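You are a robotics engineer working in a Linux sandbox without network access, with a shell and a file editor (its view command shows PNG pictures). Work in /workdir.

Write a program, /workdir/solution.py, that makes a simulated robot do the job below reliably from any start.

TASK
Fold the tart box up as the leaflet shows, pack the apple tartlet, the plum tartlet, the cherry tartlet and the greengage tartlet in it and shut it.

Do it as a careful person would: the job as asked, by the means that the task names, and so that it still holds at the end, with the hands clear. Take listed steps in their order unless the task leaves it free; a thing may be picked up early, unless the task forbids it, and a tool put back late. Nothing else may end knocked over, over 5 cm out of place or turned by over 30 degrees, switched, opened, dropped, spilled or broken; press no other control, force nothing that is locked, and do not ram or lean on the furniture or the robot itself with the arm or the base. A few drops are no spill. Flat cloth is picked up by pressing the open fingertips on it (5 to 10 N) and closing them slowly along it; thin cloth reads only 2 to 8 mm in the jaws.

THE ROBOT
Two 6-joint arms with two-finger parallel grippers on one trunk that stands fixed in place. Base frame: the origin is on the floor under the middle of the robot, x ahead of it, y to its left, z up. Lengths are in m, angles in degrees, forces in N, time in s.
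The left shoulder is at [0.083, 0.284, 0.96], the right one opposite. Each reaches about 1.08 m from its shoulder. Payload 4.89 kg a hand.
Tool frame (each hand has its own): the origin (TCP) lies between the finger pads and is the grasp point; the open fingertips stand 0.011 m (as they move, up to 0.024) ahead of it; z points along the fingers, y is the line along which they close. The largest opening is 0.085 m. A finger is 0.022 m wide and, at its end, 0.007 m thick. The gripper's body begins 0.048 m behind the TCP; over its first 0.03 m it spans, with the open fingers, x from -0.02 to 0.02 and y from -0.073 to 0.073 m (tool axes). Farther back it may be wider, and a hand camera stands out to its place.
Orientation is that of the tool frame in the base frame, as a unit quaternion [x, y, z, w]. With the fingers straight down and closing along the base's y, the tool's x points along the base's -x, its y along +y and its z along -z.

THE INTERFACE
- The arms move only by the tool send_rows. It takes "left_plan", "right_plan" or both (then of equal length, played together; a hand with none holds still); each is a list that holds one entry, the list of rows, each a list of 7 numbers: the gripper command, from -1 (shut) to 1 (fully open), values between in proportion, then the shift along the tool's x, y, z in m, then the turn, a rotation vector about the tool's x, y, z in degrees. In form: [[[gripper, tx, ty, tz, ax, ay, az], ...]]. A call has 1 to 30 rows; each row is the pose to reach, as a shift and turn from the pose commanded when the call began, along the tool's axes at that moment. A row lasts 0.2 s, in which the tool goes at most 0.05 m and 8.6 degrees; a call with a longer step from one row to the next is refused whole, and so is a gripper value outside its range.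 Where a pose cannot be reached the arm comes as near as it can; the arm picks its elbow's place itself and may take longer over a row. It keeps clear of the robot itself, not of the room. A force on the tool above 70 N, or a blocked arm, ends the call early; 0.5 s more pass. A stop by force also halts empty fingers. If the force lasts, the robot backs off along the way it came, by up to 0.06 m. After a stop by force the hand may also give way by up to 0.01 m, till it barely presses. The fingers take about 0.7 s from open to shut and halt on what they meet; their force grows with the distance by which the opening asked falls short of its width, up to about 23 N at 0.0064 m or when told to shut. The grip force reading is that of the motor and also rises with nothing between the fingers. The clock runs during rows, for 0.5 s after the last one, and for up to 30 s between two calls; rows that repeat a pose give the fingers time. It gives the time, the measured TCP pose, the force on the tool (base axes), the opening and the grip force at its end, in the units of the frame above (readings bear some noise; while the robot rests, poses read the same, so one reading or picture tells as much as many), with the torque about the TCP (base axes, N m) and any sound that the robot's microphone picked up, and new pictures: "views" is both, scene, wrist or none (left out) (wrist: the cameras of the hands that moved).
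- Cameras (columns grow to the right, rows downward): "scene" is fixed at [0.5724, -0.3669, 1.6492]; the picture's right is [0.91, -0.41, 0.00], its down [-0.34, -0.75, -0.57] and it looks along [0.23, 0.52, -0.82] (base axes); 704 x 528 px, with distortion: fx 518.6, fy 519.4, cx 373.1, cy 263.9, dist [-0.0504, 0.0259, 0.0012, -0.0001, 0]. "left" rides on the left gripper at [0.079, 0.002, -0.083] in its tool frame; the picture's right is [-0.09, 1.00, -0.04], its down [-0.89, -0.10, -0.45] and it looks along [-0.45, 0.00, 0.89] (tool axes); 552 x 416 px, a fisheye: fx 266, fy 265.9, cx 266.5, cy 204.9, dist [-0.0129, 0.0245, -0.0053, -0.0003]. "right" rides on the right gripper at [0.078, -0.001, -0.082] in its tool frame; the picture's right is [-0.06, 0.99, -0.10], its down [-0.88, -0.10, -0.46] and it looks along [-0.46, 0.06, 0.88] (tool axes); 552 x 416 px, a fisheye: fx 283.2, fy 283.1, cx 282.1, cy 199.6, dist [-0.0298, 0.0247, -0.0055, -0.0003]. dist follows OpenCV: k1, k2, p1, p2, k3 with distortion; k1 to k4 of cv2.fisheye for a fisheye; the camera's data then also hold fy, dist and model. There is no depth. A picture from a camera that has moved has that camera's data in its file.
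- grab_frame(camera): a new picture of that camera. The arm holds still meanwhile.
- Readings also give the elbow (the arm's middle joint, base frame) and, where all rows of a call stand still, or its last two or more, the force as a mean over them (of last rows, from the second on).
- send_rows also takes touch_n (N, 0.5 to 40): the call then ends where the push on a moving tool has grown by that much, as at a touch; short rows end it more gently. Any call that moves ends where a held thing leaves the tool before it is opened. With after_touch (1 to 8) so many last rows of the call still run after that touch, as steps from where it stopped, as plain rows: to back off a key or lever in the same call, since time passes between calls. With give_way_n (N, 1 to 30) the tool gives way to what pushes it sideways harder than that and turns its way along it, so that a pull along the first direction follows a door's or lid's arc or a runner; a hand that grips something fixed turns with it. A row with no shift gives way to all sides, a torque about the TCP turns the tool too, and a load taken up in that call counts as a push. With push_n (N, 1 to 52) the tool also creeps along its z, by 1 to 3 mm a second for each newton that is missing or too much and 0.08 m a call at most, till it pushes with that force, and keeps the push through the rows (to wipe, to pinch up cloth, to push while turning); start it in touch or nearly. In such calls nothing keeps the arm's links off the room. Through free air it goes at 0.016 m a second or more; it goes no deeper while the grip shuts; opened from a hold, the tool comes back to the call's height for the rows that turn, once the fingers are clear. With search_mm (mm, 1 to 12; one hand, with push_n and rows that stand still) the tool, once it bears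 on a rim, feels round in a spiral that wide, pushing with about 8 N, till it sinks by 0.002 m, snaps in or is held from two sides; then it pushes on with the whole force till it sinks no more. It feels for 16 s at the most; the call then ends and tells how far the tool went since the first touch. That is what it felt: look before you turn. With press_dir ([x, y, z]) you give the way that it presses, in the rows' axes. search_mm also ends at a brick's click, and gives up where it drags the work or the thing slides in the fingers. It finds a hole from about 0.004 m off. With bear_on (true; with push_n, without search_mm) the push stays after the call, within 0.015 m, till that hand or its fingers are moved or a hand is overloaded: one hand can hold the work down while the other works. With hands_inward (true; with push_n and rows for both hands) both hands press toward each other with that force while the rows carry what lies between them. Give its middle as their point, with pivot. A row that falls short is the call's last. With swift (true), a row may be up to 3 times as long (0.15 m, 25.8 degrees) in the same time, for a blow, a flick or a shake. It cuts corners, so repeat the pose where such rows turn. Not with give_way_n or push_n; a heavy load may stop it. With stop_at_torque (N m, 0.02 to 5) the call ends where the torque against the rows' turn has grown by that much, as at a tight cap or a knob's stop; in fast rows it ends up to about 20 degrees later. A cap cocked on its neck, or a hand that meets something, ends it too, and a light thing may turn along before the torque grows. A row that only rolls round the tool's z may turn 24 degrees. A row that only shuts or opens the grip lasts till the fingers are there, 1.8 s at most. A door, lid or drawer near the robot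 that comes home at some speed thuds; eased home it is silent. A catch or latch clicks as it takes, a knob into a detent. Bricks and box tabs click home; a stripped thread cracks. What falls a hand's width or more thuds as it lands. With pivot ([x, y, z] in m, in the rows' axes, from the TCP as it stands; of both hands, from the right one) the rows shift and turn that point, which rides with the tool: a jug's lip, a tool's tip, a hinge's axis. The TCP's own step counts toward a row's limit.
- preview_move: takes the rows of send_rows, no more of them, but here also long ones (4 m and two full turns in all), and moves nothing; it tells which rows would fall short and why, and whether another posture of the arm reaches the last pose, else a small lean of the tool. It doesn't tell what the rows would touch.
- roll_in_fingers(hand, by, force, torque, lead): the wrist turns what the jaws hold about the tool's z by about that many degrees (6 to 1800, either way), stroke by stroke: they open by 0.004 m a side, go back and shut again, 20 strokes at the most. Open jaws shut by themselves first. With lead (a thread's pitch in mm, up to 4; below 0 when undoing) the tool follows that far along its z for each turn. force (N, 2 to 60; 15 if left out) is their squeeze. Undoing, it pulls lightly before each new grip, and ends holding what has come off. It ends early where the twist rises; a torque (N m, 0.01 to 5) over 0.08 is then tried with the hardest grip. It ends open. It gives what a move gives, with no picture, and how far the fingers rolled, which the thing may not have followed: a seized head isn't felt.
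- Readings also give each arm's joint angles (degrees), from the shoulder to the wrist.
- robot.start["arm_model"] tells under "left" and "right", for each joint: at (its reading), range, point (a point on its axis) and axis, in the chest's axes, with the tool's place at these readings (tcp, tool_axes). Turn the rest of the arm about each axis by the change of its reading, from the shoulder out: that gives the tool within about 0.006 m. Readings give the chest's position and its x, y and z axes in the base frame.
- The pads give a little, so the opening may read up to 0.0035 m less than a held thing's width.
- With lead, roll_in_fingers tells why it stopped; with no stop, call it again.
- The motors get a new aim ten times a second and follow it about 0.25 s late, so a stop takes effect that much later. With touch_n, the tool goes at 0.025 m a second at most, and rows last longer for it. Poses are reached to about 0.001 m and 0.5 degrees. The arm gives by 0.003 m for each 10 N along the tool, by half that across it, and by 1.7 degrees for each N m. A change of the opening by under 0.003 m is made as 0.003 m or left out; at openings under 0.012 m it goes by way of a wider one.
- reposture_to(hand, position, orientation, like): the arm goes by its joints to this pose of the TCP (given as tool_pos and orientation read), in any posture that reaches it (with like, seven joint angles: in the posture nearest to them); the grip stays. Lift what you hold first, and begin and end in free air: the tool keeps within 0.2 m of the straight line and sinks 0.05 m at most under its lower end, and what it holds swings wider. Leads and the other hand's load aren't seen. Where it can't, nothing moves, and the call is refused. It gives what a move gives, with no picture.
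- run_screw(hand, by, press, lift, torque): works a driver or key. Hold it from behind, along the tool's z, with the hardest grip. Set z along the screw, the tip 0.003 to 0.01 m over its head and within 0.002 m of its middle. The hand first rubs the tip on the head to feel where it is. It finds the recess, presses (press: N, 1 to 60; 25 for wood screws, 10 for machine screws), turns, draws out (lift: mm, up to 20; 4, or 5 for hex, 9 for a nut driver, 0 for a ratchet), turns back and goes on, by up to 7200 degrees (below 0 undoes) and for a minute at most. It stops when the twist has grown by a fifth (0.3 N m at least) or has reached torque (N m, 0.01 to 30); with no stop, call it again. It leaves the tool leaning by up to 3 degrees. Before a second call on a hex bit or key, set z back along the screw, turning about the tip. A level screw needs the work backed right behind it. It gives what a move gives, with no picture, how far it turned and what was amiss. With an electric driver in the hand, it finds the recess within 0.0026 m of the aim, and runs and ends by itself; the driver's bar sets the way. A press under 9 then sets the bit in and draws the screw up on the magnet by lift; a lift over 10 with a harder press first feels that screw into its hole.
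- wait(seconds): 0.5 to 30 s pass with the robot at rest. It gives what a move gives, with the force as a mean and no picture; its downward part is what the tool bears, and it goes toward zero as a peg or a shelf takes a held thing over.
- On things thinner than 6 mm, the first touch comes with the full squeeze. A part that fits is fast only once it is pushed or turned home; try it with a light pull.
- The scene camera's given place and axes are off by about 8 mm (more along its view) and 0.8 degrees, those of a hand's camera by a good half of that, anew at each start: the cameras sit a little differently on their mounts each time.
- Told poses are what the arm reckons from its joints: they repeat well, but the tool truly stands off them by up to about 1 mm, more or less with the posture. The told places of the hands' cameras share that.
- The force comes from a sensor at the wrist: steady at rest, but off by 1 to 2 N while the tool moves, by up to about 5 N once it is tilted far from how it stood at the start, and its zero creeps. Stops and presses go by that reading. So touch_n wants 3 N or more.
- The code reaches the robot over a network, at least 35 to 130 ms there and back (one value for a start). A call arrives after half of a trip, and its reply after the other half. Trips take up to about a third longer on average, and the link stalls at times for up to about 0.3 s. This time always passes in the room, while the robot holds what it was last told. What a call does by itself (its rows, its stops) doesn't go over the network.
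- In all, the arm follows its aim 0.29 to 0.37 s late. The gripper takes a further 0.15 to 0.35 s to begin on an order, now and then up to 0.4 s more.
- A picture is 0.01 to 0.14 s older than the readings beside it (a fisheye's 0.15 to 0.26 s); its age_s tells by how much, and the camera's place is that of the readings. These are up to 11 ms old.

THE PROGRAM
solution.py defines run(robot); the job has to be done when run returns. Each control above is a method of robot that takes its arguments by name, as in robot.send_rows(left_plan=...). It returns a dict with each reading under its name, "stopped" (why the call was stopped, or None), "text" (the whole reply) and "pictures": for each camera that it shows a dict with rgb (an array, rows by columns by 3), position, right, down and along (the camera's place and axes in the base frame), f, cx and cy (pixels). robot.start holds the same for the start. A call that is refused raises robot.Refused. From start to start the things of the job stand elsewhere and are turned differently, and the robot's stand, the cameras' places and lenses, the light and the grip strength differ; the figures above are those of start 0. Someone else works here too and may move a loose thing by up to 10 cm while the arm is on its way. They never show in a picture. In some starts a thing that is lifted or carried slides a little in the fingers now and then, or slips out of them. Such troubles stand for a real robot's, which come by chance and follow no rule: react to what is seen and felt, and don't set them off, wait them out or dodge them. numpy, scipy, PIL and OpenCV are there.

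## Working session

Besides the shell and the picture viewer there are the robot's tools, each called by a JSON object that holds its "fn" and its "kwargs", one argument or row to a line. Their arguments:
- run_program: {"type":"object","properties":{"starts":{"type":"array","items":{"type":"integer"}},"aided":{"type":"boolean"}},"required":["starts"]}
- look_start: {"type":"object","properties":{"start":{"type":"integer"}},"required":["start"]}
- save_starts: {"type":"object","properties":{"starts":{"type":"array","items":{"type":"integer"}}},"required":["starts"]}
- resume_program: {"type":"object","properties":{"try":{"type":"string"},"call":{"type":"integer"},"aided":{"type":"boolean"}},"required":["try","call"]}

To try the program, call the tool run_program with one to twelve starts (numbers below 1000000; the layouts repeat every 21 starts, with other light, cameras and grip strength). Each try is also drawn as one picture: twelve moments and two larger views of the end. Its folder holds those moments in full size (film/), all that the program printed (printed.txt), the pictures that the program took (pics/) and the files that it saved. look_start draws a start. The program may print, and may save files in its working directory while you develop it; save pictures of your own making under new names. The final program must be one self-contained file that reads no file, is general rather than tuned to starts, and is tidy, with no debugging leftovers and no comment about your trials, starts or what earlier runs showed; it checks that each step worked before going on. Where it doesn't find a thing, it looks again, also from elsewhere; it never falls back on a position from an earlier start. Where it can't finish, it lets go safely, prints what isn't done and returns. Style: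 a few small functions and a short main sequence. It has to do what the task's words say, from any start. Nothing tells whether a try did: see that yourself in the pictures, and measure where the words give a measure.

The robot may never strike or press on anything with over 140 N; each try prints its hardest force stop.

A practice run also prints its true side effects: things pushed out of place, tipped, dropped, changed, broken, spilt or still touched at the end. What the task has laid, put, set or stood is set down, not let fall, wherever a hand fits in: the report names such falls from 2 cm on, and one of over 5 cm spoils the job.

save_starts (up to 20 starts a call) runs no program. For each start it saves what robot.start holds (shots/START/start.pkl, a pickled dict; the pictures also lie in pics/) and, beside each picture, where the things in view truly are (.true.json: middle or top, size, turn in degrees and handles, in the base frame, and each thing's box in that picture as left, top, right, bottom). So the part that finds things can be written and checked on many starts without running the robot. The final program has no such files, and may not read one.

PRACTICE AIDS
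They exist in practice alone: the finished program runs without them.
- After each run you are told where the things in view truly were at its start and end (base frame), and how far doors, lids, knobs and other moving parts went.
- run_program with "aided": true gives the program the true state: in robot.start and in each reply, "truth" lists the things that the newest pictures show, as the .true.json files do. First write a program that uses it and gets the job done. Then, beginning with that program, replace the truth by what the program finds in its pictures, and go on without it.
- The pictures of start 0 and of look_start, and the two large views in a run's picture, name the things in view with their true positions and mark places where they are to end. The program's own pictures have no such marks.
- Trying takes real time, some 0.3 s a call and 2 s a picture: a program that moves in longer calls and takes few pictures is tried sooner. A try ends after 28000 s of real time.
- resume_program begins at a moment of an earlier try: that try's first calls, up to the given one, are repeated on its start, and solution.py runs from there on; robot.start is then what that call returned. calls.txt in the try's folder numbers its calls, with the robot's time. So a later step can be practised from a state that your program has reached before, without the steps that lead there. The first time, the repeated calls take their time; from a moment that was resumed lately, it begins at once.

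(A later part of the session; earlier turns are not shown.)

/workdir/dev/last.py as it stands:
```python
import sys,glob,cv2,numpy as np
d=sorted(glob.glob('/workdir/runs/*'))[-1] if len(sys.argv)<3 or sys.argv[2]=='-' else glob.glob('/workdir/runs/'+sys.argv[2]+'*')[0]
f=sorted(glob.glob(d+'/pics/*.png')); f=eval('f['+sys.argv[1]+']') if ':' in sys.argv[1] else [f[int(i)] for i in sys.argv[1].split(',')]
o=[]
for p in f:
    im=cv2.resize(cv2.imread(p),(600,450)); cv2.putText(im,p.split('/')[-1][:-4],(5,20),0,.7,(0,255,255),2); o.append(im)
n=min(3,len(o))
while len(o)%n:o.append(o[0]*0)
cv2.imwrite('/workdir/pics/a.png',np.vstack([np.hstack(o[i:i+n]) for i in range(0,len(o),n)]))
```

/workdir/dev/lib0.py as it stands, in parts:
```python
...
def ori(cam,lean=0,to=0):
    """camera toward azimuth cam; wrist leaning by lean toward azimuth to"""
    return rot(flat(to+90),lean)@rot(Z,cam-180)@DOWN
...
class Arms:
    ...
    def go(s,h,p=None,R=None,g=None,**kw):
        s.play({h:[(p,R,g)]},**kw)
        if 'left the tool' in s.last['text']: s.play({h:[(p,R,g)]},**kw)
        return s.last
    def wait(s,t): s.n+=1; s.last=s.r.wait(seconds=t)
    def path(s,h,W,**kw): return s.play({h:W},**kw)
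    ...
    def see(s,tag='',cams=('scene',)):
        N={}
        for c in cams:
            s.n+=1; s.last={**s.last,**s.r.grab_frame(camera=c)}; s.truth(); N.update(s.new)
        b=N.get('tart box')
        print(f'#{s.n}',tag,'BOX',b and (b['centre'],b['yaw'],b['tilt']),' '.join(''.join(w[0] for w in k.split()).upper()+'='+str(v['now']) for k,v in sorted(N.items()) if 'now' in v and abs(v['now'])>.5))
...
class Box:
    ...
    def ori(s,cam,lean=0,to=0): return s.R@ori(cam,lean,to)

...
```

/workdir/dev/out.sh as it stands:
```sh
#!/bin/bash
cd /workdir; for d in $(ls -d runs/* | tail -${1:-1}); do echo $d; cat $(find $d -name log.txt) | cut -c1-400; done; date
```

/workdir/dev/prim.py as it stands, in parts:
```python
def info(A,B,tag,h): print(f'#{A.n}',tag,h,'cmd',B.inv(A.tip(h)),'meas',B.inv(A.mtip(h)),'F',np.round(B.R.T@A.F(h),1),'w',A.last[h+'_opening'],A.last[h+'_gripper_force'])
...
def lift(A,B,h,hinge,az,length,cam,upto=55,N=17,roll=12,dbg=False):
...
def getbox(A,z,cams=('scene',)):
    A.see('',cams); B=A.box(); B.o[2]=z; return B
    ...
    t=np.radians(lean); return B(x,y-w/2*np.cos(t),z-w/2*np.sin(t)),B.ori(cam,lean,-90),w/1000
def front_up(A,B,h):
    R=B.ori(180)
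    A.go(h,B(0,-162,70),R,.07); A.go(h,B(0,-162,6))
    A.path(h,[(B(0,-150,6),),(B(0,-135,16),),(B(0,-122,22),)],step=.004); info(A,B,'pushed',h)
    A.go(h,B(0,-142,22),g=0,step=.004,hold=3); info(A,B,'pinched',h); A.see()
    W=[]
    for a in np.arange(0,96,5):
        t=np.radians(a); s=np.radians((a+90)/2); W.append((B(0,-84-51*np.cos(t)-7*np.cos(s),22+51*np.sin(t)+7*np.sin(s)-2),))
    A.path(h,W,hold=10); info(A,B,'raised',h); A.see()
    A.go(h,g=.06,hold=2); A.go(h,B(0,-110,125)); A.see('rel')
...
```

```bash
cd /workdir; bash dev/out.sh 1; python3 dev/last.py "-8,-6,-4,-3,-2,-1"
```

```text
runs/019_start20
#1  BOX ([0.736, 0.065, 0.738], -5.0, 0) IW=28.0 LBE=84.5 LFE=82.5 LS=77.5 RBE=81.5 RFE=81.9 RS=77.0 WT=1.2
#4 o right cmd [  -0. -118.   24.] meas [   1.2 -119.3   24. ] F [ 0.  -2.5  1.9] w 0.0 51.8
#5  BOX ([0.736, 0.065, 0.738], -5.0, 0) FW=3.1 IW=133.7 LBE=84.5 LFE=82.5 LS=77.5 RBE=81.5 RFE=81.9 RS=77.0 WT=11.4
#6 o right cmd [   0. -114.   16.] meas [   1.  -114.3   16.4] F [ 1.4 -1.5  3.1] w 0.0 51.5
#7  BOX ([0.736, 0.065, 0.738], -5.0, 0) IW=148.4 LBE=84.5 LFE=82.5 LS=77.5 RBE=81.4 RFE=81.9 RS=77.0 WT=10.5
#8 o right cmd [  -0. -112.   11.] meas [   1.  -112.8   11.8] F [ 1.3 -1.6  4.4] w 0.0 51.3
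#9  BOX ([0.736, 0.065, 0.738], -5.0, 0) IW=154.8 LBE=84.5 LFE=82.5 LS=77.5 RBE=81.4 RFE=81.9 RS=77.0 WT=12.1
#10 o right cmd [  -0. -112.    8.] meas [   1.1 -111.6    9.5] F [-0.2  0.6  6.1] w 0.0 51.7
#11  BOX ([0.736, 0.065, 0.738], -5.0, 0) IW=154.7 LBE=84.5 LFE=82.5 LS=77.5 RBE=81.4 RFE=81.9 RS=77.0 WT=16.9
#12 o right cmd [  -0. -112.    5.] meas [   0.9 -111.     7. ] F [-0.   0.3  6.6] w 0.0 61.1
#13  BOX ([0.736, 0.065, 0.738], -5.0, 0) IW=154.4 LBE=84.5 LFE=82.5 LS=77.5 RBE=81.4 RFE=81.9 RS=77.0 WT=23.0
#14 o right cmd [   0. -122.    5.] meas [   0.8 -119.8    7.3] F [0.2 3.5 6.6] w 0.0 60.7
#15  BOX ([0.736, 0.065, 0.738], -5.0, 0) IW=154.3 LBE=84.5 LFE=82.5 LS=77.4 RBE=81.4 RFE=81.9 RS=77.0 WT=20.6
#16 o right cmd [   0. -132.    5.] meas [   0.9 -130.     7.5] F [0.4 3.3 5.6] w 0.0 51.1
#17  BOX ([0.736, 0.065, 0.738], -5.0, 0) IW=154.4 LBE=84.5 LFE=82.5 LS=77.4 RBE=81.4 RFE=81.9 RS=77.0 WT=14.1
#18 o right cmd [   0. -132.    0.] meas [   0.8 -129.3    6.4] F [-1.3  3.2 14.3] w 0.0 60.8
#19  BOX ([0.736, 0.065, 0.738], -5.0, 0) IW=154.7 LBE=84.5 LFE=82.5 LS=77.4 RBE=81.4 RFE=81.9 RS=77.0 WT=17.8
#21 rel BOX ([0.736, 0.065, 0.738], -5.0, 0) IW=92.7 LBE=84.5 LFE=82.5 LS=77.4 RBE=81.4 RFE=81.9 RS=77.0 WT=8.9
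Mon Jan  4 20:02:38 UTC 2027
```

View /workdir/pics/a.png

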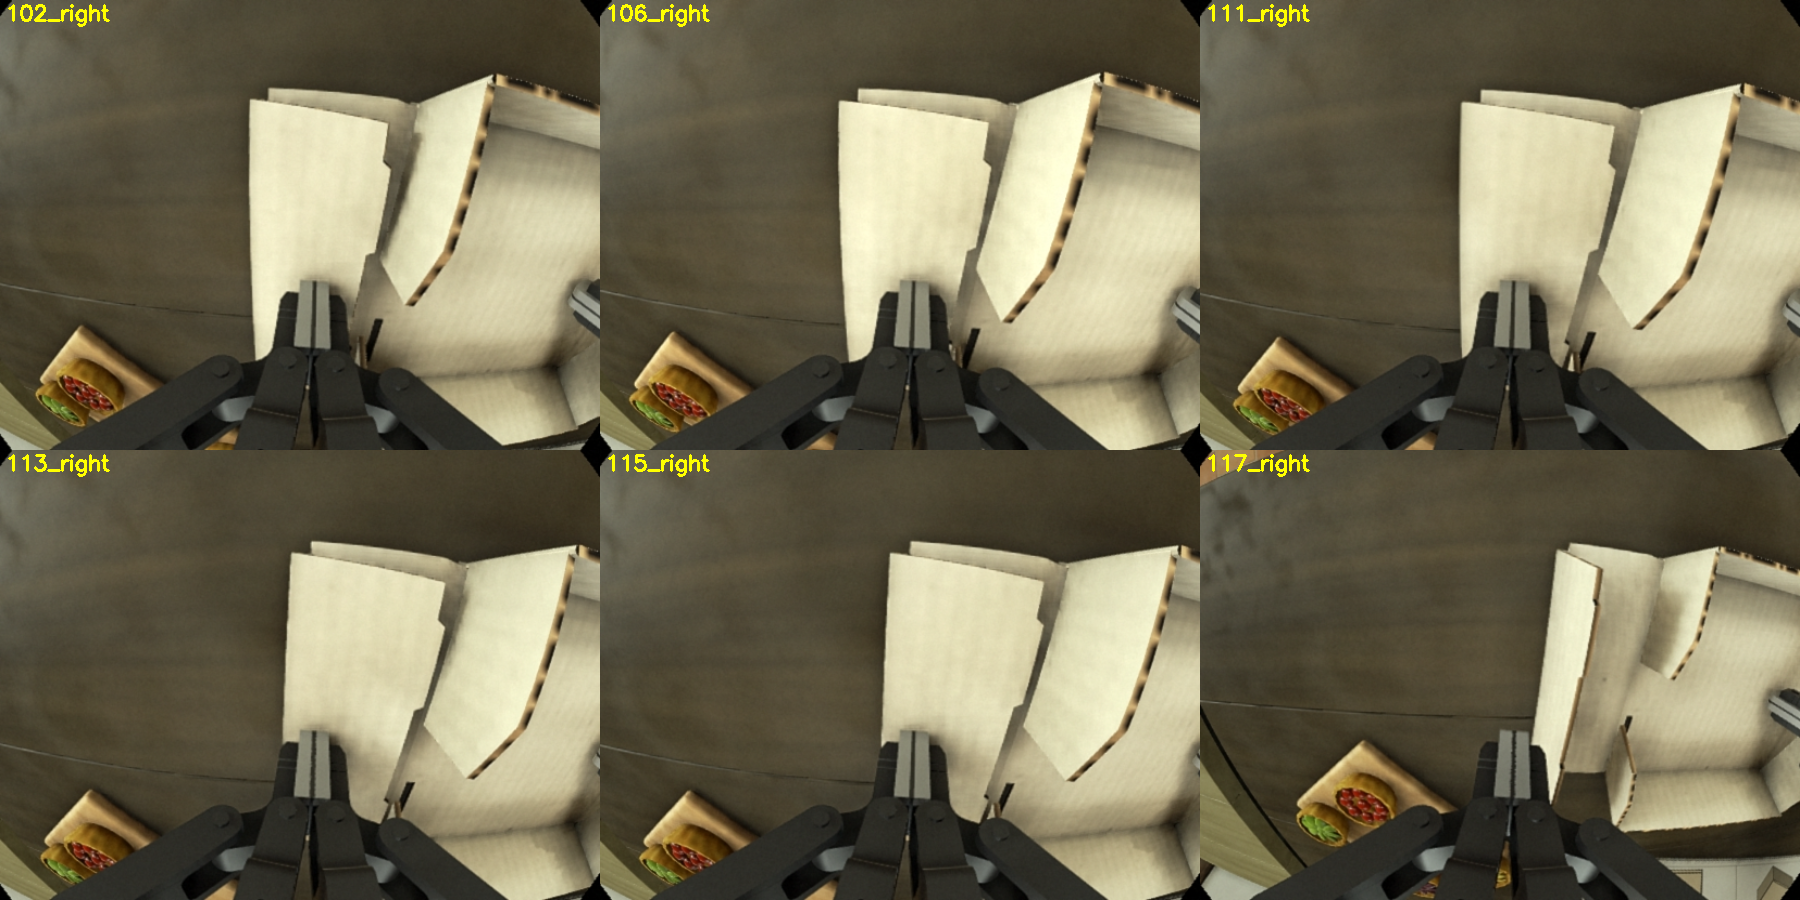

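```bash
cd /workdir; cat >> dev/prim.py <<'E'
def corner(B,y,z,lean=0,x=0):
    t=np.radians(lean); return B(x,y-7*np.cos(t),z-7*np.sin(t)),B.ori(180,lean,-90),0
E
cat > dev/e10.py <<'E'
def run(robot):
    A=Arms(robot); z=.737; B=getbox(A,z); h=Rr
    lift(A,B,Rr,(0,-142),-90,48.5,180,upto=45,N=10,dbg=True); A.see('rel')
    A.go(h,*corner(B,-200,40,12)); A.go(h,*corner(B,-200,4,12))
    def at(a,r,l=15): return corner(B,-84-r*np.cos(np.radians(a)),1.5+r*np.sin(np.radians(a)),l)
    for W in([corner(B,-184,4,12),at(5,99),at(15,97)],[at(25,96),at(35,94)],[at(45,92),at(60,84)],[at(75,74,12),at(90,68,10)],[at(100,68,10)],[at(108,68,5)],[corner(B,-58,62,0)],[corner(B,-56,57,0)],[corner(B,-50,50,0)]):
        A.path(h,W,step=.006,hold=2); info(A,B,'o',h); A.see('',(h,))
E
cat dev/lib0.py dev/prim.py dev/e10.py > solution.py
```

```text
(no output)
```

{"fn": "resume_program", "kwargs": {
  "try": "018_start20",
  "call": 64,
  "aided": true
}}

```text
start 20: the program ran to its end; ended at 174 s after 30 calls; force stops 0; side effects: tart box is still touched; tart box inner is still touched; picture: runs/020_start20/film.png
truly, at the start (base frame, m): tart box middle [0.731, 0.065, 0.738], turned -4.0 degrees; apple tartlet middle [0.937, -0.122, 0.759], turned -64.0 degrees; tart box inside top [0.731, 0.067, 0.74], turned -4.0 degrees; plum tartlet middle [0.986, -0.196, 0.759], turned -150.0 degrees; cherry tartlet middle [0.833, -0.217, 0.759], turned 175.0 degrees; greengage tartlet middle [0.887, -0.286, 0.759], turned -118.0 degrees; tart box left back ear middle [0.634, 0.181, 0.738], turned to 0.0 degrees (shut 90.0, open 0.0); tart box left side middle [0.627, 0.072, 0.738], turned to -0.0 degrees (shut 90.0, open 0.0); tart box left lid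 wing middle [0.651, 0.289, 0.738], turned to 0.0 degrees (shut 90.0, open 0.0); tart box left front ear middle [0.619, -0.038, 0.738], turned to -0.0 degrees (shut 90.0, open 0.0); tart box back wall middle [0.738, 0.175, 0.738], turned to -0.0 degrees (shut 90.0, open 0.0); tart box lid middle [0.745, 0.279, 0.738], turned to 0.0 degrees (shut 90.0, open 0.0); tart box front wall middle [0.724, -0.044, 0.738], turned to -0.0 degrees (shut 90.0, open 0.0); pastry board middle [0.908, -0.204, 0.743], turned 130.0 degrees; tart box inner wall middle [0.72, -0.102, 0.738], turned to 0.0 degrees (shut 90.0, open 0.0); tart box wall top middle [0.722, -0.073, 0.738], turned to -0.0 degrees (shut 90.0, open 0.0)
truly, at the end (base frame, m): tart box middle [0.736, 0.066, 0.738], turned -5.0 degrees; apple tartlet middle [0.937, -0.122, 0.759], turned -64.0 degrees; tart box inside top [0.736, 0.067, 0.74], turned -5.0 degrees; plum tartlet middle [0.986, -0.196, 0.759], turned -150.0 degrees; cherry tartlet middle [0.833, -0.217, 0.759], turned 175.0 degrees; greengage tartlet middle [0.887, -0.286, 0.759], turned -118.0 degrees; tart box inner wall middle [0.73, -0.003, 0.793], turned to 32.1 degrees (shut 90.0, open 0.0); tart box wall top middle [0.728, -0.031, 0.789], turned to 71.5 degrees (shut 90.0, open 0.0); tart box left back ear middle [0.689, 0.153, 0.767], turned to 84.5 degrees (shut 90.0, open 0.0); tart box right back ear middle [0.797, 0.146, 0.767], turned to 81.4 degrees (shut 90.0, open 0.0); tart box back wall middle [0.745, 0.175, 0.738], turned to 0.0 degrees (shut 90.0, open 0.0); tart box front wall middle [0.728, -0.026, 0.763], turned to 72.2 degrees (shut 90.0, open 0.0); tart box left front ear middle [0.675, 0.001, 0.767], turned to 113.3 degrees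 (shut 90.0, open 0.0); tart box right front ear middle [0.786, -0.007, 0.767], turned to 114.4 degrees (shut 90.0, open 0.0); tart box left side middle [0.654, 0.072, 0.764], turned to 82.9 degrees (shut 90.0, open 0.0); tart box right side middle [0.818, 0.059, 0.764], turned to 82.7 degrees (shut 90.0, open 0.0)
truly, parts that move: tart box left back ear turns from 90 (shut) to 0 (open) degrees: 0 at the start, -0.6 to 144.6 on the way, 84.5 at the end; tart box left side turns from 90 (shut) to 0 (open) degrees: -0 at the start, -0 to 134.5 on the way, 82.9 at the end; tart box left lid wing turns from 90 (shut) to 0 (open) degrees: 0 at the start, 0 to 0 on the way, 0 at the end; tart box left front ear turns from 90 (shut) to 0 (open) degrees: -0 at the start, -0.6 to 141.5 on the way, 113.3 at the end; tart box back wall turns from 90 (shut) to 0 (open) degrees: -0 at the start, -0 to -0 on the way, 0 at the end; tart box lid turns from 90 (shut) to 0 (open) degrees: 0 at the start, 0 to 0 on the way, -0 at the end; tart box front wall turns from 90 (shut) to 0 (open) degrees: -0 at the start, -0 to 72.2 on the way, 72.2 at the end; tart box inner wall turns from 90 (shut) to 0 (open) degrees: 0 at the start, 0 to 33 on the way, 32.1 at the end
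```

```bash
cd /workdir; bash dev/out.sh 1 | sed 's/[LR]BE=[0-9.]* //g'; python3 dev/last.py "-8,-6,-4,-3,-2,-1"
```

```text
runs/020_start20
#1  BOX ([0.735, 0.065, 0.738], -5.0, 0) LFE=82.5 LS=77.5 RFE=81.9 RS=77.0
#6 edge right cmd [  -0.  -190.5   -1. ] meas [  -0.  -195.6    0.3] F [ -1.9 -12.3   5. ] w 0.0 51.3
#7 lifted right cmd [  -0.  -177.7   29.6] meas [   0.3 -183.1   31.4] F [ -3.  -12.7   6.6] w 0.0 51.5
#8  BOX ([0.736, 0.066, 0.738], -5.0, 0) IW=25.0 LFE=82.5 LS=77.5 RFE=81.9 RS=77.0 WT=14.7
#10 rel BOX ([0.736, 0.066, 0.738], -5.0, 0) IW=8.0 LFE=82.5 LS=77.5 RFE=81.9 RS=77.0
#13 o right cmd [  -0.  -184.5   24.8] meas [   0.4 -187.4   24.6] F [-0.4 -6.3  1.5] w 0.0 52.0
#14  BOX ([0.736, 0.066, 0.738], -5.0, 0) FW=1.7 IW=20.6 LFE=82.5 LS=77.5 RFE=81.9 RS=77.0 WT=10.1
#15 o right cmd [   0.  -167.8   53.6] meas [   0.2 -169.8   53.4] F [ 1.  -4.4  1.5] w 0.0 51.3
#16  BOX ([0.736, 0.066, 0.738], -5.0, 0) FW=14.1 IW=28.1 LFE=82.5 LS=77.5 RFE=81.9 RS=77.0 WT=16.7
#17 o right cmd [   0.  -132.8   72.4] meas [   0.2 -133.7   72.5] F [ 1.9 -2.7  1.2] w 0.0 51.3
#18  BOX ([0.736, 0.066, 0.738], -5.0, 0) FW=26.9 IW=33.0 LFE=82.5 LS=77.5 RFE=81.9 RS=77.0 WT=36.8
#19 o right cmd [ -0.  -90.9  68.3] meas [ -0.1 -92.   68. ] F [ 1.8 -1.9  1.3] w 0.0 51.6
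#20  BOX ([0.736, 0.066, 0.738], -5.0, 0) FW=40.1 IW=32.8 LFE=82.5 LS=77.5 RFE=81.9 RS=77.0 WT=68.5
#21 o right cmd [ -0.  -79.1  67.3] meas [ -0.5 -79.9  67.6] F [ 0.4 -0.9  2.1] w 0.0 51.4
#22  BOX ([0.736, 0.066, 0.738], -5.0, 0) FW=49.8 IW=32.2 LFE=82.5 LS=77.5 RFE=81.9 RS=77.0 WT=69.5
#23 o right cmd [  0.  -70.   65.6] meas [ -0.3 -71.   66.2] F [ 1.2 -1.2  2.9] w 0.0 51.3
#24  BOX ([0.736, 0.066, 0.738], -5.0, 0) FW=57.4 IW=31.2 LFE=90.0 LS=77.4 RFE=90.9 RS=77.0 WT=70.3
#25 o right cmd [  0. -65.  62.] meas [ -0.1 -65.1  64.8] F [-0.1 -0.5  6.2] w 0.0 51.8
#26  BOX ([0.736, 0.066, 0.738], -5.0, 0) FW=62.6 IW=30.9 LFE=97.4 LS=77.9 RFE=98.4 RS=77.5 WT=70.3
#27 o right cmd [ -0. -63.  57.] meas [ -0.1 -61.7  63.1] F [-1.   2.5 13.6] w 0.0 51.6
#28  BOX ([0.736, 0.066, 0.738], -5.0, 0) FW=65.5 IW=31.2 LFE=102.1 LS=78.8 RFE=103.1 RS=78.4 WT=70.4
#29 o right cmd [  0. -57.  50.] meas [  0.1 -54.6  58.1] F [-1.8  4.6 16.5] w 0.0 60.6
#30  BOX ([0.736, 0.066, 0.738], -5.0, 0) FW=72.2 IW=32.1 LFE=113.3 LS=82.9 RFE=114.4 RS=82.7 WT=71.5
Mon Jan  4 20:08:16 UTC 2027
```

```bash
cd /workdir; python3 - <<'E'
s=open('dev/prim.py').read()
a=s.index('def front_up('); b=s.index('def corner(')
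s=s[:a]+s[b:]+'''
def dv(a): return np.array([-np.cos(np.radians(a)),np.sin(np.radians(a))])
def chain(fw,wt,iw,s): return np.array([-84,1.5])+51*dv(fw)+7*dv(fw+wt)+s*dv(fw+wt+iw)
def front_up(A,B,h,dbg=False):
    A.go(h,*corner(B,-200,40,12)); A.go(h,*corner(B,-200,4,12))
    def at(a,r): return corner(B,*(np.array([-84,1.5])+r*dv(a)),15)
    S=[[corner(B,-184,4,12),at(5,99),at(15,97)]+[at(a,96) for a in(25,35,45,55,65,75,85)],
       [corner(B,*chain(78,15,22,30),15),corner(B,*chain(92,15,22,15),15)],
       [corner(B,*chain(92,40,22,15),10)],[corner(B,*chain(92,55,22,22),5),corner(B,-42,54)],[corner(B,-42,38)]]
    for W in S:
        A.path(h,W,step=.008,hold=2); info(A,B,'o',h)
        if dbg: A.see('',(h,))
    A.wait(4); A.path(h,[corner(B,-45,70),corner(B,-80,115)]); A.see('rel',(h,))
def roll(A,B,h,dbg=False):
    def jaws(y,z,w,lean):
        t=np.radians(lean); return B(0,y+w/2*np.cos(t),z+w/2*np.sin(t)),B.ori(180,lean,-90),w/1000
    A.go(h,*jaws(-150,90,85,50)); A.go(h,*jaws(-135,48,85,50))
    S=[[jaws(-110,42,85,50),jaws(-86,36,85,45)],[jaws(-86,18,85,35)]]
    K=np.array([(85,18,35),(65,18,35),(55,18,25),(40,14,10),(25,8,0),(14,7,0)])[::-1]
    for ws in((81,77,73,69,65,61),(57,53,49),(45,41,37,33),(29,25,21,17,13)):
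        S.append([jaws(-86,np.interp(w,K[:,0],K[:,1]),w,np.interp(w,K[:,0],K[:,2])) for w in ws for _ in(0,1)])
    for W in S:
        A.path(h,W,step=.008,hold=2); info(A,B,'r',h)
        if dbg: A.see('',(h,))
    A.go(h,B(0,-80.5,7),g=0,hold=6); info(A,B,'pinch',h); A.see('',(h,))
    A.go(h,g=.03,hold=3); A.go(h,B(0,-82,90)); A.see('rel',('scene',h))
'''
open('dev/prim.py','w').write(s)
E
cat > dev/e10.py <<'E'
def run(robot):
    A=Arms(robot); z=.737; B=getbox(A,z); h=Rr
    front_up(A,B,h,True); roll(A,B,h,True)
E
cat dev/lib0.py dev/prim.py dev/e10.py > solution.py
```

```text
(no output)
```

{"fn": "resume_program", "kwargs": {
  "try": "020_start20",
  "call": 74,
  "aided": true
}}

```text
start 20: the program ran to its end; ended at 202 s after 36 calls; force stops 0; side effects: tart box is still touched; tart box front is still touched; tart box roll is still touched; tart box inner is still touched; picture: runs/021_start20/film.png
truly, at the start (base frame, m): tart box middle [0.731, 0.065, 0.738], turned -4.0 degrees; apple tartlet middle [0.937, -0.122, 0.759], turned -64.0 degrees; tart box inside top [0.731, 0.067, 0.74], turned -4.0 degrees; plum tartlet middle [0.986, -0.196, 0.759], turned -150.0 degrees; cherry tartlet middle [0.833, -0.217, 0.759], turned 175.0 degrees; greengage tartlet middle [0.887, -0.286, 0.759], turned -118.0 degrees; tart box left back ear middle [0.634, 0.181, 0.738], turned to 0.0 degrees (shut 90.0, open 0.0); tart box left side middle [0.627, 0.072, 0.738], turned to -0.0 degrees (shut 90.0, open 0.0); tart box left lid wing middle [0.651, 0.289, 0.738], turned to 0.0 degrees (shut 90.0, open 0.0); tart box left front ear middle [0.619, -0.038, 0.738], turned to -0.0 degrees (shut 90.0, open 0.0); tart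 box back wall middle [0.738, 0.175, 0.738], turned to -0.0 degrees (shut 90.0, open 0.0); tart box lid middle [0.745, 0.279, 0.738], turned to 0.0 degrees (shut 90.0, open 0.0); tart box front wall middle [0.724, -0.044, 0.738], turned to -0.0 degrees (shut 90.0, open 0.0); pastry board middle [0.908, -0.204, 0.743], turned 130.0 degrees; tart box inner wall middle [0.72, -0.102, 0.738], turned to 0.0 degrees (shut 90.0, open 0.0); tart box wall top middle [0.722, -0.073, 0.738], turned to -0.0 degrees (shut 90.0, open 0.0)
truly, at the end (base frame, m): tart box middle [0.737, 0.07, 0.775], turned -5.0 degrees; apple tartlet middle [0.937, -0.122, 0.759], turned -64.0 degrees; plum tartlet middle [0.986, -0.196, 0.759], turned -150.0 degrees; cherry tartlet middle [0.833, -0.217, 0.759], turned 175.0 degrees; greengage tartlet middle [0.887, -0.286, 0.759], turned -118.0 degrees; tart box front wall middle [0.729, -0.017, 0.833], turned to 36.9 degrees (shut 90.0, open 0.0); tart box wall top middle [0.727, -0.031, 0.859], turned to -3.9 degrees (shut 90.0, open 0.0); tart box inner wall middle [0.73, -0.009, 0.87], turned to 103.4 degrees (shut 90.0, open 0.0); tart box right front ear middle [0.79, 0.006, 0.839], turned to 88.7 degrees (shut 90.0, open 0.0); tart box left front ear middle [0.673, 0.016, 0.839], turned to 88.6 degrees (shut 90.0, open 0.0); tart box back wall middle [0.746, 0.171, 0.738], turned to 25.5 degrees (shut 90.0, open 0.0); tart box left back ear middle [0.686, 0.165, 0.768], turned to 84.0 degrees (shut 90.0, open 0.0); tart box right back ear middle [0.805, 0.155, 0.767], turned to 81.0 degrees (shut 90.0, open 0.0); tart box left side middle [0.652, 0.089, 0.797], turned to 73.0 degrees (shut 90.0, open 0.0); tart box right side middle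 [0.824, 0.072, 0.797], turned to 72.9 degrees (shut 90.0, open 0.0); tart box lid middle [0.756, 0.275, 0.739], turned to -0.1 degrees (shut 90.0, open 0.0)
truly, parts that move: tart box left back ear turns from 90 (shut) to 0 (open) degrees: 0 at the start, 0 to 84.5 on the way, 84 at the end; tart box left side turns from 90 (shut) to 0 (open) degrees: -0 at the start, -0 to 77.5 on the way, 73 at the end; tart box left lid wing turns from 90 (shut) to 0 (open) degrees: 0 at the start, 0 to 0 on the way, 0 at the end; tart box left front ear turns from 90 (shut) to 0 (open) degrees: -0 at the start, -0 to 150.4 on the way, 88.6 at the end; tart box back wall turns from 90 (shut) to 0 (open) degrees: -0 at the start, -0 to 25.5 on the way, 25.5 at the end; tart box lid turns from 90 (shut) to 0 (open) degrees: 0 at the start, -0.1 to 0 on the way, -0.1 at the end; tart box front wall turns from 90 (shut) to 0 (open) degrees: -0 at the start, -0 to 102.5 on the way, 36.9 at the end; tart box inner wall turns from 90 (shut) to 0 (open) degrees: 0 at the start, 0 to 103.4 on the way, 103.4 at the end
```

```bash
cd /workdir; bash dev/out.sh 1 | sed 's/[LR]BE=[0-9.]* //g'; python3 dev/last.py "-11,-10,-9,-8,-7,-6,-4,-3,-1"
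```

```text
runs/021_start20
#1  BOX ([0.736, 0.066, 0.738], -5.0, 0) IW=8.0 LFE=82.5 LS=77.5 RFE=81.9 RS=77.0
#4 o right cmd [ -0.  -99.1  95.3] meas [  0.6 -99.8  96.2] F [ 1.6 -1.2  3. ] w 0.0 51.7
#5  BOX ([0.736, 0.066, 0.738], -5.0, 0) FW=69.2 IW=22.6 LFE=83.6 LS=77.1 RFE=83.4 RS=76.5 WT=11.7
#6 o right cmd [ -0.  -77.5  69. ] meas [  0.6 -77.9  70.3] F [ 1.2 -1.7  5.2] w 0.0 51.3
#7  BOX ([0.736, 0.066, 0.738], -5.0, 0) FW=91.7 IW=21.6 LFE=95.8 LS=76.1 RFE=95.6 RS=75.6 WT=12.3
#8 o right cmd [ -0.  -70.9  63. ] meas [  0.9 -71.4  66.3] F [ 1.7 -1.4  8. ] w 0.0 50.8
#9  BOX ([0.736, 0.066, 0.738], -5.0, 0) FW=95.0 IW=28.0 LFE=111.3 LS=75.7 RFE=110.3 RS=74.8 WT=18.8
#10 o right cmd [  0. -49.  54.] meas [  1.2 -51.   58. ] F [-0.3 -5.8  9.3] w 0.0 61.0
#11  BOX ([0.736, 0.066, 0.738], -5.0, 0) FW=102.2 IW=28.1 LFE=145.7 LS=73.0 RFE=146.2 RS=72.4 WT=44.6
#12 o right cmd [  0. -49.  38.] meas [  1.  -50.4  57.2] F [-8.9 -9.7 38.4] w 0.0 60.9
#13  BOX ([0.736, 0.066, 0.738], -5.0, 0) FW=102.5 IW=22.8 LFE=147.7 LS=73.7 RFE=148.1 RS=73.3 WT=49.5
#16 rel BOX ([0.736, 0.066, 0.738], -5.0, 0) FW=58.5 IW=13.5 LFE=88.9 LS=72.9 RFE=89.0 RS=72.8 WT=27.4
#19 r right cmd [ -0.  -55.9  66.1] meas [  0.6 -56.8  66.6] F [ 2.1 -1.7  0.5] w 0.0852 0.1
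#20  BOX ([0.736, 0.066, 0.738], -5.0, 0) FW=85.6 IW=13.5 LFE=89.5 LS=72.9 RFE=89.5 RS=72.8 WT=26.9
#21 r right cmd [ -0.  -51.2  42.4] meas [  0.8 -52.   42.7] F [ 1.7 -1.5  1. ] w 0.0852 0.1
#22  BOX ([0.736, 0.066, 0.738], -5.0, 0) FW=81.4 IW=13.4 LFE=88.9 LS=72.9 RFE=88.9 RS=72.8 WT=26.8
#23 r right cmd [  0.  -59.9  33.7] meas [  0.6 -63.8  32.7] F [ 0.2 -8.2 -0.2] w 0.0632 10.7
#24  BOX ([0.736, 0.066, 0.738], -5.0, 0) FW=72.0 IW=20.5 LFE=88.9 LS=72.9 RFE=88.9 RS=72.8 WT=35.3
#25 r right cmd [ -0.  -62.8  24.4] meas [  0.8 -70.9  24.6] F [ -3.1 -19.6   1.4] w 0.054 25.4
#26  BOX ([0.737, 0.066, 0.738], -5.0, 0) FW=72.6 IW=31.0 LFE=88.9 LS=72.9 RFE=88.9 RS=72.8 WT=34.4
#27 r right cmd [  0.  -69.6  12.7] meas [  1.1 -71.9  19. ] F [-4.  -7.3 13.7] w 0.05 42.7
#28  BOX ([0.737, 0.066, 0.738], -5.0, 0) FW=81.3 IW=77.0 LFE=88.9 LS=72.9 RFE=88.9 RS=72.8 WT=-5.8
#29 r right cmd [  0.  -79.5   7. ] meas [  1.3 -83.8  10.8] F [ -4.  -10.    8.9] w 0.0516 45.7
#30  BOX ([0.737, 0.067, 0.738], -5.0, 0) FW=71.4 IW=97.8 LFE=88.9 LS=72.9 RFE=88.9 RS=72.8 WT=-7.8
#31 pinch right cmd [ -0.  -80.5   7. ] meas [  1.2 -84.8  10.4] F [ -3.3 -11.    8.9] w 0.0516 45.0
#32  BOX ([0.737, 0.067, 0.738], -5.0, 0) FW=70.3 IW=100.1 LFE=88.9 LS=72.9 RFE=88.9 RS=72.8 WT=-8.4
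#36 rel BOX ([0.737, 0.07, 0.775], -5.0, 25) BW=25.5 FW=36.9 IW=103.4 LFE=88.6 LS=73.0 RFE=88.7 RS=72.9 WT=-3.9
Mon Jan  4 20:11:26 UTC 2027
```

View /workdir/pics/a.png

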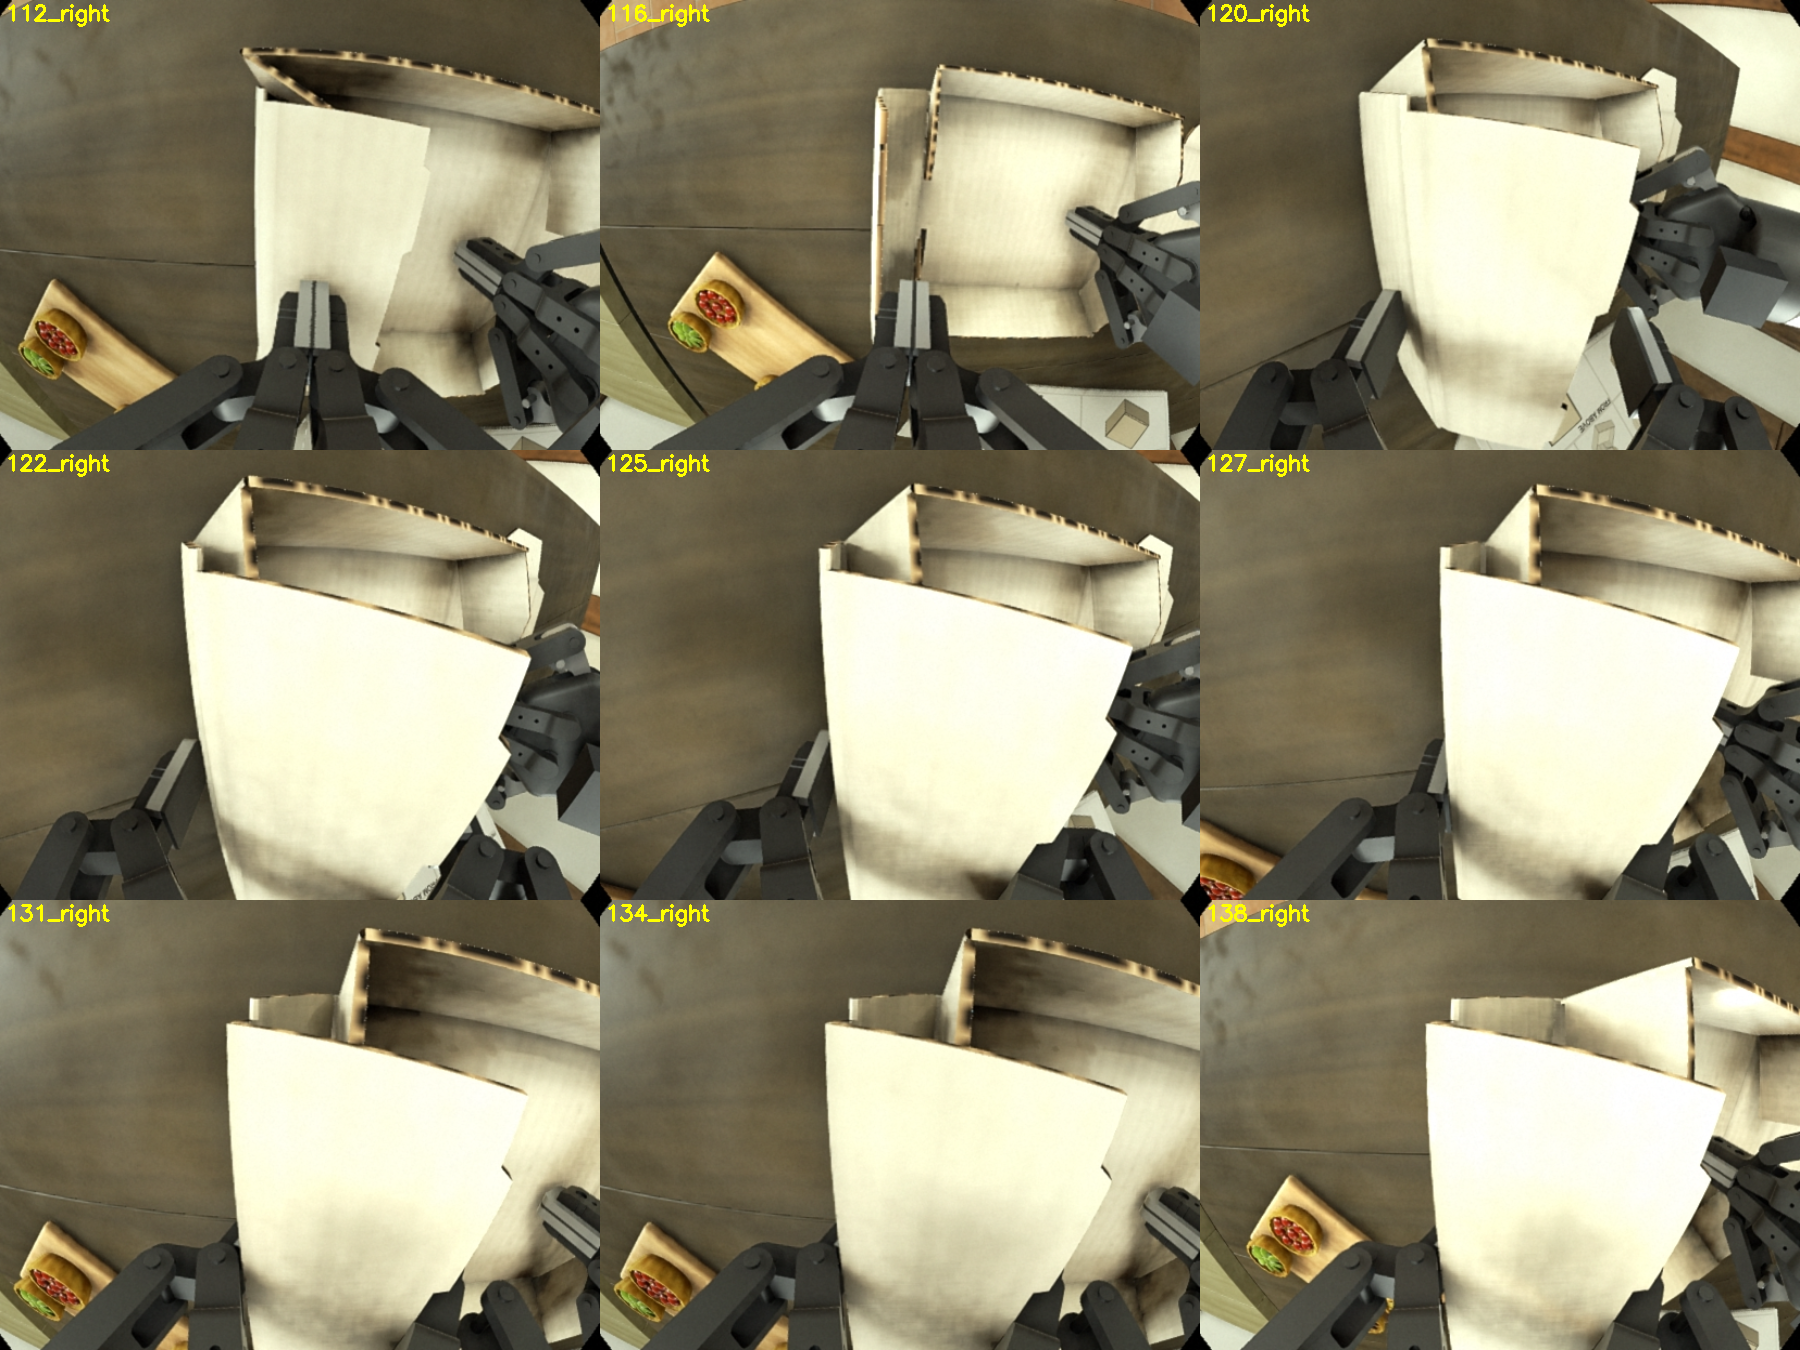

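```bash
cd /workdir; tail -2 runs/019_start20/calls.txt; cat > dev/e10.py <<'E'
def run(robot):
    A=Arms(robot); z=.737; B=getbox(A,z); h=Rr
    def jaws(y,z,w,lean):
        t=np.radians(lean); return B(0,y+w/2*np.cos(t),z+w/2*np.sin(t)),B.ori(180,lean,-90),w/1000
    A.go(h,B(0,-135,70),B.ori(180,10,90),.04); A.go(h,B(0,-137,28)); A.go(h,g=0,hold=2); info(A,B,'pinched',h)
    A.path(h,[(B(0,*chain(a,8,100+a*.15-a-8,26)),B.ori(180,10+a*.15,90)) for a in np.arange(0,71,7)],hold=5); info(A,B,'raised',h); A.see('',(h,))
    A.go(h,g=.06,hold=2); A.go(h,B(0,-110,125)); A.see('rel',(h,))
    A.go(h,*jaws(-150,100,85,20)); A.go(h,*jaws(-150,25,85,20))
    S=[[jaws(-130,25,85,20),jaws(-105,35,85,20),jaws(-85.5,40,85,15)],[jaws(-85.5,40,58,15)]*3]
    K=np.array([(58,40,15),(54,32,8),(50,22,0),(40,12,0),(25,7,0),(14,7,0)])[::-1]
    for ws in((54,54,50,50),(46,42,38,34),(30,26,22,18,14)):
        S.append([jaws(-85.5,np.interp(w,K[:,0],K[:,1]),w,np.interp(w,K[:,0],K[:,2])) for w in ws for _ in(0,1)])
    for W in S:
        A.path(h,W,step=.008,hold=2); info(A,B,'r',h); A.see('',(h,))
    A.go(h,B(0,-80.5,7),g=0,hold=6); info(A,B,'pinch',h); A.see('',(h,))
    A.go(h,B(0,-80.5,1),hold=6); info(A,B,'down',h); A.see('',(h,))
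E
cat dev/lib0.py dev/prim.py dev/e10.py > solution.py
```

```text
92 178.9 s send_rows
93 179.0 s grab_frame
```

{"fn": "resume_program", "kwargs": {
  "try": "019_start20",
  "call": 93,
  "aided": true
}}

```text
start 20: the program ran to its end; ended at 211 s after 25 calls; force stops 0; side effects: tart box is still touched; tart box front is still touched; tart box roll is still touched; tart box inner is still touched; picture: runs/022_start20/film.png
truly, at the start (base frame, m): tart box middle [0.731, 0.065, 0.738], turned -4.0 degrees; apple tartlet middle [0.937, -0.122, 0.759], turned -64.0 degrees; tart box inside top [0.731, 0.067, 0.74], turned -4.0 degrees; plum tartlet middle [0.986, -0.196, 0.759], turned -150.0 degrees; cherry tartlet middle [0.833, -0.217, 0.759], turned 175.0 degrees; greengage tartlet middle [0.887, -0.286, 0.759], turned -118.0 degrees; tart box left back ear middle [0.634, 0.181, 0.738], turned to 0.0 degrees (shut 90.0, open 0.0); tart box left side middle [0.627, 0.072, 0.738], turned to -0.0 degrees (shut 90.0, open 0.0); tart box left lid wing middle [0.651, 0.289, 0.738], turned to 0.0 degrees (shut 90.0, open 0.0); tart box left front ear middle [0.619, -0.038, 0.738], turned to -0.0 degrees (shut 90.0, open 0.0); tart box back wall middle [0.738, 0.175, 0.738], turned to -0.0 degrees (shut 90.0, open 0.0); tart box lid middle [0.745, 0.279, 0.738], turned to 0.0 degrees (shut 90.0, open 0.0); tart box front wall middle [0.724, -0.044, 0.738], turned to -0.0 degrees (shut 90.0, open 0.0); pastry board middle [0.908, -0.204, 0.743], turned 130.0 degrees; tart box inner wall middle [0.72, -0.102, 0.738], turned to 0.0 degrees (shut 90.0, open 0.0); tart box wall top middle [0.722, -0.073, 0.738], turned to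 -0.0 degrees (shut 90.0, open 0.0)
truly, at the end (base frame, m): tart box middle [0.736, 0.066, 0.738], turned -5.0 degrees; apple tartlet middle [0.937, -0.122, 0.759], turned -64.0 degrees; plum tartlet middle [0.986, -0.196, 0.759], turned -150.0 degrees; cherry tartlet middle [0.833, -0.217, 0.759], turned 175.0 degrees; greengage tartlet middle [0.887, -0.286, 0.759], turned -118.0 degrees; tart box front wall middle [0.728, -0.026, 0.763], turned to 71.4 degrees (shut 90.0, open 0.0); tart box wall top middle [0.728, -0.036, 0.79], turned to -10.3 degrees (shut 90.0, open 0.0); tart box inner wall middle [0.729, -0.013, 0.799], turned to 104.9 degrees (shut 90.0, open 0.0); tart box right front ear middle [0.786, -0.023, 0.77], turned to 84.0 degrees (shut 90.0, open 0.0); tart box left front ear middle [0.672, -0.013, 0.77], turned to 84.0 degrees (shut 90.0, open 0.0); tart box back wall middle [0.746, 0.175, 0.738], turned to 0.0 degrees (shut 90.0, open 0.0); tart box left back ear middle [0.686, 0.154, 0.77], turned to 84.5 degrees (shut 90.0, open 0.0); tart box right back ear middle [0.801, 0.145, 0.77], turned to 81.4 degrees (shut 90.0, open 0.0); tart box left side middle [0.651, 0.073, 0.763], turned to 76.0 degrees (shut 90.0, open 0.0); tart box right side middle [0.821, 0.058, 0.763], turned to 76.0 degrees (shut 90.0, open 0.0); tart box lid middle [0.755, 0.279, 0.739], turned to -0.0 degrees (shut 90.0, open 0.0)
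truly, parts that move: tart box left back ear turns from 90 (shut) to 0 (open) degrees: 0 at the start, 0 to 84.5 on the way, 84.5 at the end; tart box left side turns from 90 (shut) to 0 (open) degrees: -0 at the start, -0 to 77.5 on the way, 76 at the end; tart box left lid wing turns from 90 (shut) to 0 (open) degrees: 0 at the start, 0 to 0 on the way, 0 at the end; tart box left front ear turns from 90 (shut) to 0 (open) degrees: -0 at the start, -0 to 92.3 on the way, 84 at the end; tart box back wall turns from 90 (shut) to 0 (open) degrees: -0 at the start, -0 to -0 on the way, 0 at the end; tart box lid turns from 90 (shut) to 0 (open) degrees: 0 at the start, 0 to 0 on the way, -0 at the end; tart box front wall turns from 90 (shut) to 0 (open) degrees: -0 at the start, -0.1 to 89.2 on the way, 71.4 at the end; tart box inner wall turns from 90 (shut) to 0 (open) degrees: 0 at the start, 0 to 154.8 on the way, 104.9 at the end
```

```bash
cd /workdir; bash dev/out.sh 1 | sed 's/[LR]BE=[0-9.]* //g'; python3 dev/last.py "-9:"
```

```text
runs/022_start20
#1  BOX ([0.736, 0.065, 0.738], -5.0, 0) IW=92.7 LFE=82.5 LS=77.4 RFE=81.9 RS=77.0 WT=8.9
#4 pinched right cmd [  -0. -137.   28.] meas [   0.3 -137.4   26.9] F [-2.5 -1.   1.1] w 0.0028 65.6
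#5 raised right cmd [ -0.  -93.8  80.6] meas [  0.2 -94.5  79.4] F [ 0.9 -0.9  0.1] w 0.0028 65.7
#6  BOX ([0.736, 0.065, 0.738], -5.0, 0) FW=70.2 IW=35.4 LFE=83.9 LS=77.0 RFE=83.7 RS=76.4 WT=5.1
#9 rel BOX ([0.736, 0.065, 0.738], -5.0, 0) FW=34.1 IW=66.7 LFE=82.5 LS=77.0 RFE=81.9 RS=76.4 WT=8.5
#12 r right cmd [  0.  -44.4  51. ] meas [  0.2 -45.4  49.9] F [ 1.4 -2.9 -0.8] w 0.0852 0.4
#13  BOX ([0.736, 0.065, 0.738], -5.0, 0) FW=87.4 IW=66.7 LFE=89.3 LS=76.1 RFE=90.6 RS=75.5 WT=8.0
#14 r right cmd [ -0.  -57.5  47.5] meas [ -0.2 -57.7  47.2] F [-0.2 -1.1  0.9] w 0.0584 1.1
#15  BOX ([0.736, 0.065, 0.738], -5.0, 0) FW=88.6 IW=66.5 LFE=91.5 LS=75.5 RFE=92.1 RS=75.1 WT=5.9
#16 r right cmd [ -0.  -60.5  22. ] meas [  0.  -60.7  21.8] F [ 1.5 -1.9  1.5] w 0.05 1.0
#17  BOX ([0.736, 0.065, 0.738], -5.0, 0) FW=89.2 IW=67.4 LFE=92.3 LS=75.7 RFE=92.8 RS=75.4 WT=5.8
#18 r right cmd [  0.  -68.5  10. ] meas [  0.1 -70.4  20.3] F [-5.8 -8.  21.2] w 0.0488 45.8
#19  BOX ([0.736, 0.065, 0.738], -5.0, 0) FW=88.3 IW=77.8 LFE=89.1 LS=75.7 RFE=89.1 RS=75.5 WT=-6.2
#20 r right cmd [  0.  -78.5   7. ] meas [  0.6 -82.7  13.9] F [ -4.  -14.2  18. ] w 0.0508 47.0
#21  BOX ([0.736, 0.066, 0.738], -5.0, 0) FW=75.0 IW=97.5 LFE=85.0 LS=75.7 RFE=84.9 RS=75.5 WT=-9.0
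#22 pinch right cmd [  0.  -80.5   7. ] meas [  0.5 -85.2  12.9] F [ -5.5 -14.8  16.3] w 0.0512 46.0
#23  BOX ([0.736, 0.066, 0.738], -5.0, 0) FW=72.0 IW=101.4 LFE=84.0 LS=75.7 RFE=84.0 RS=75.5 WT=-9.0
#24 down right cmd [  0.  -80.5   1. ] meas [  0.6 -85.   11.1] F [ -7.  -13.7  21.6] w 0.0508 45.1
#25  BOX ([0.736, 0.066, 0.738], -5.0, 0) FW=71.4 IW=104.9 LFE=84.0 LS=76.0 RFE=84.0 RS=76.0 WT=-10.3
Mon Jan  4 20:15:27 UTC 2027
```

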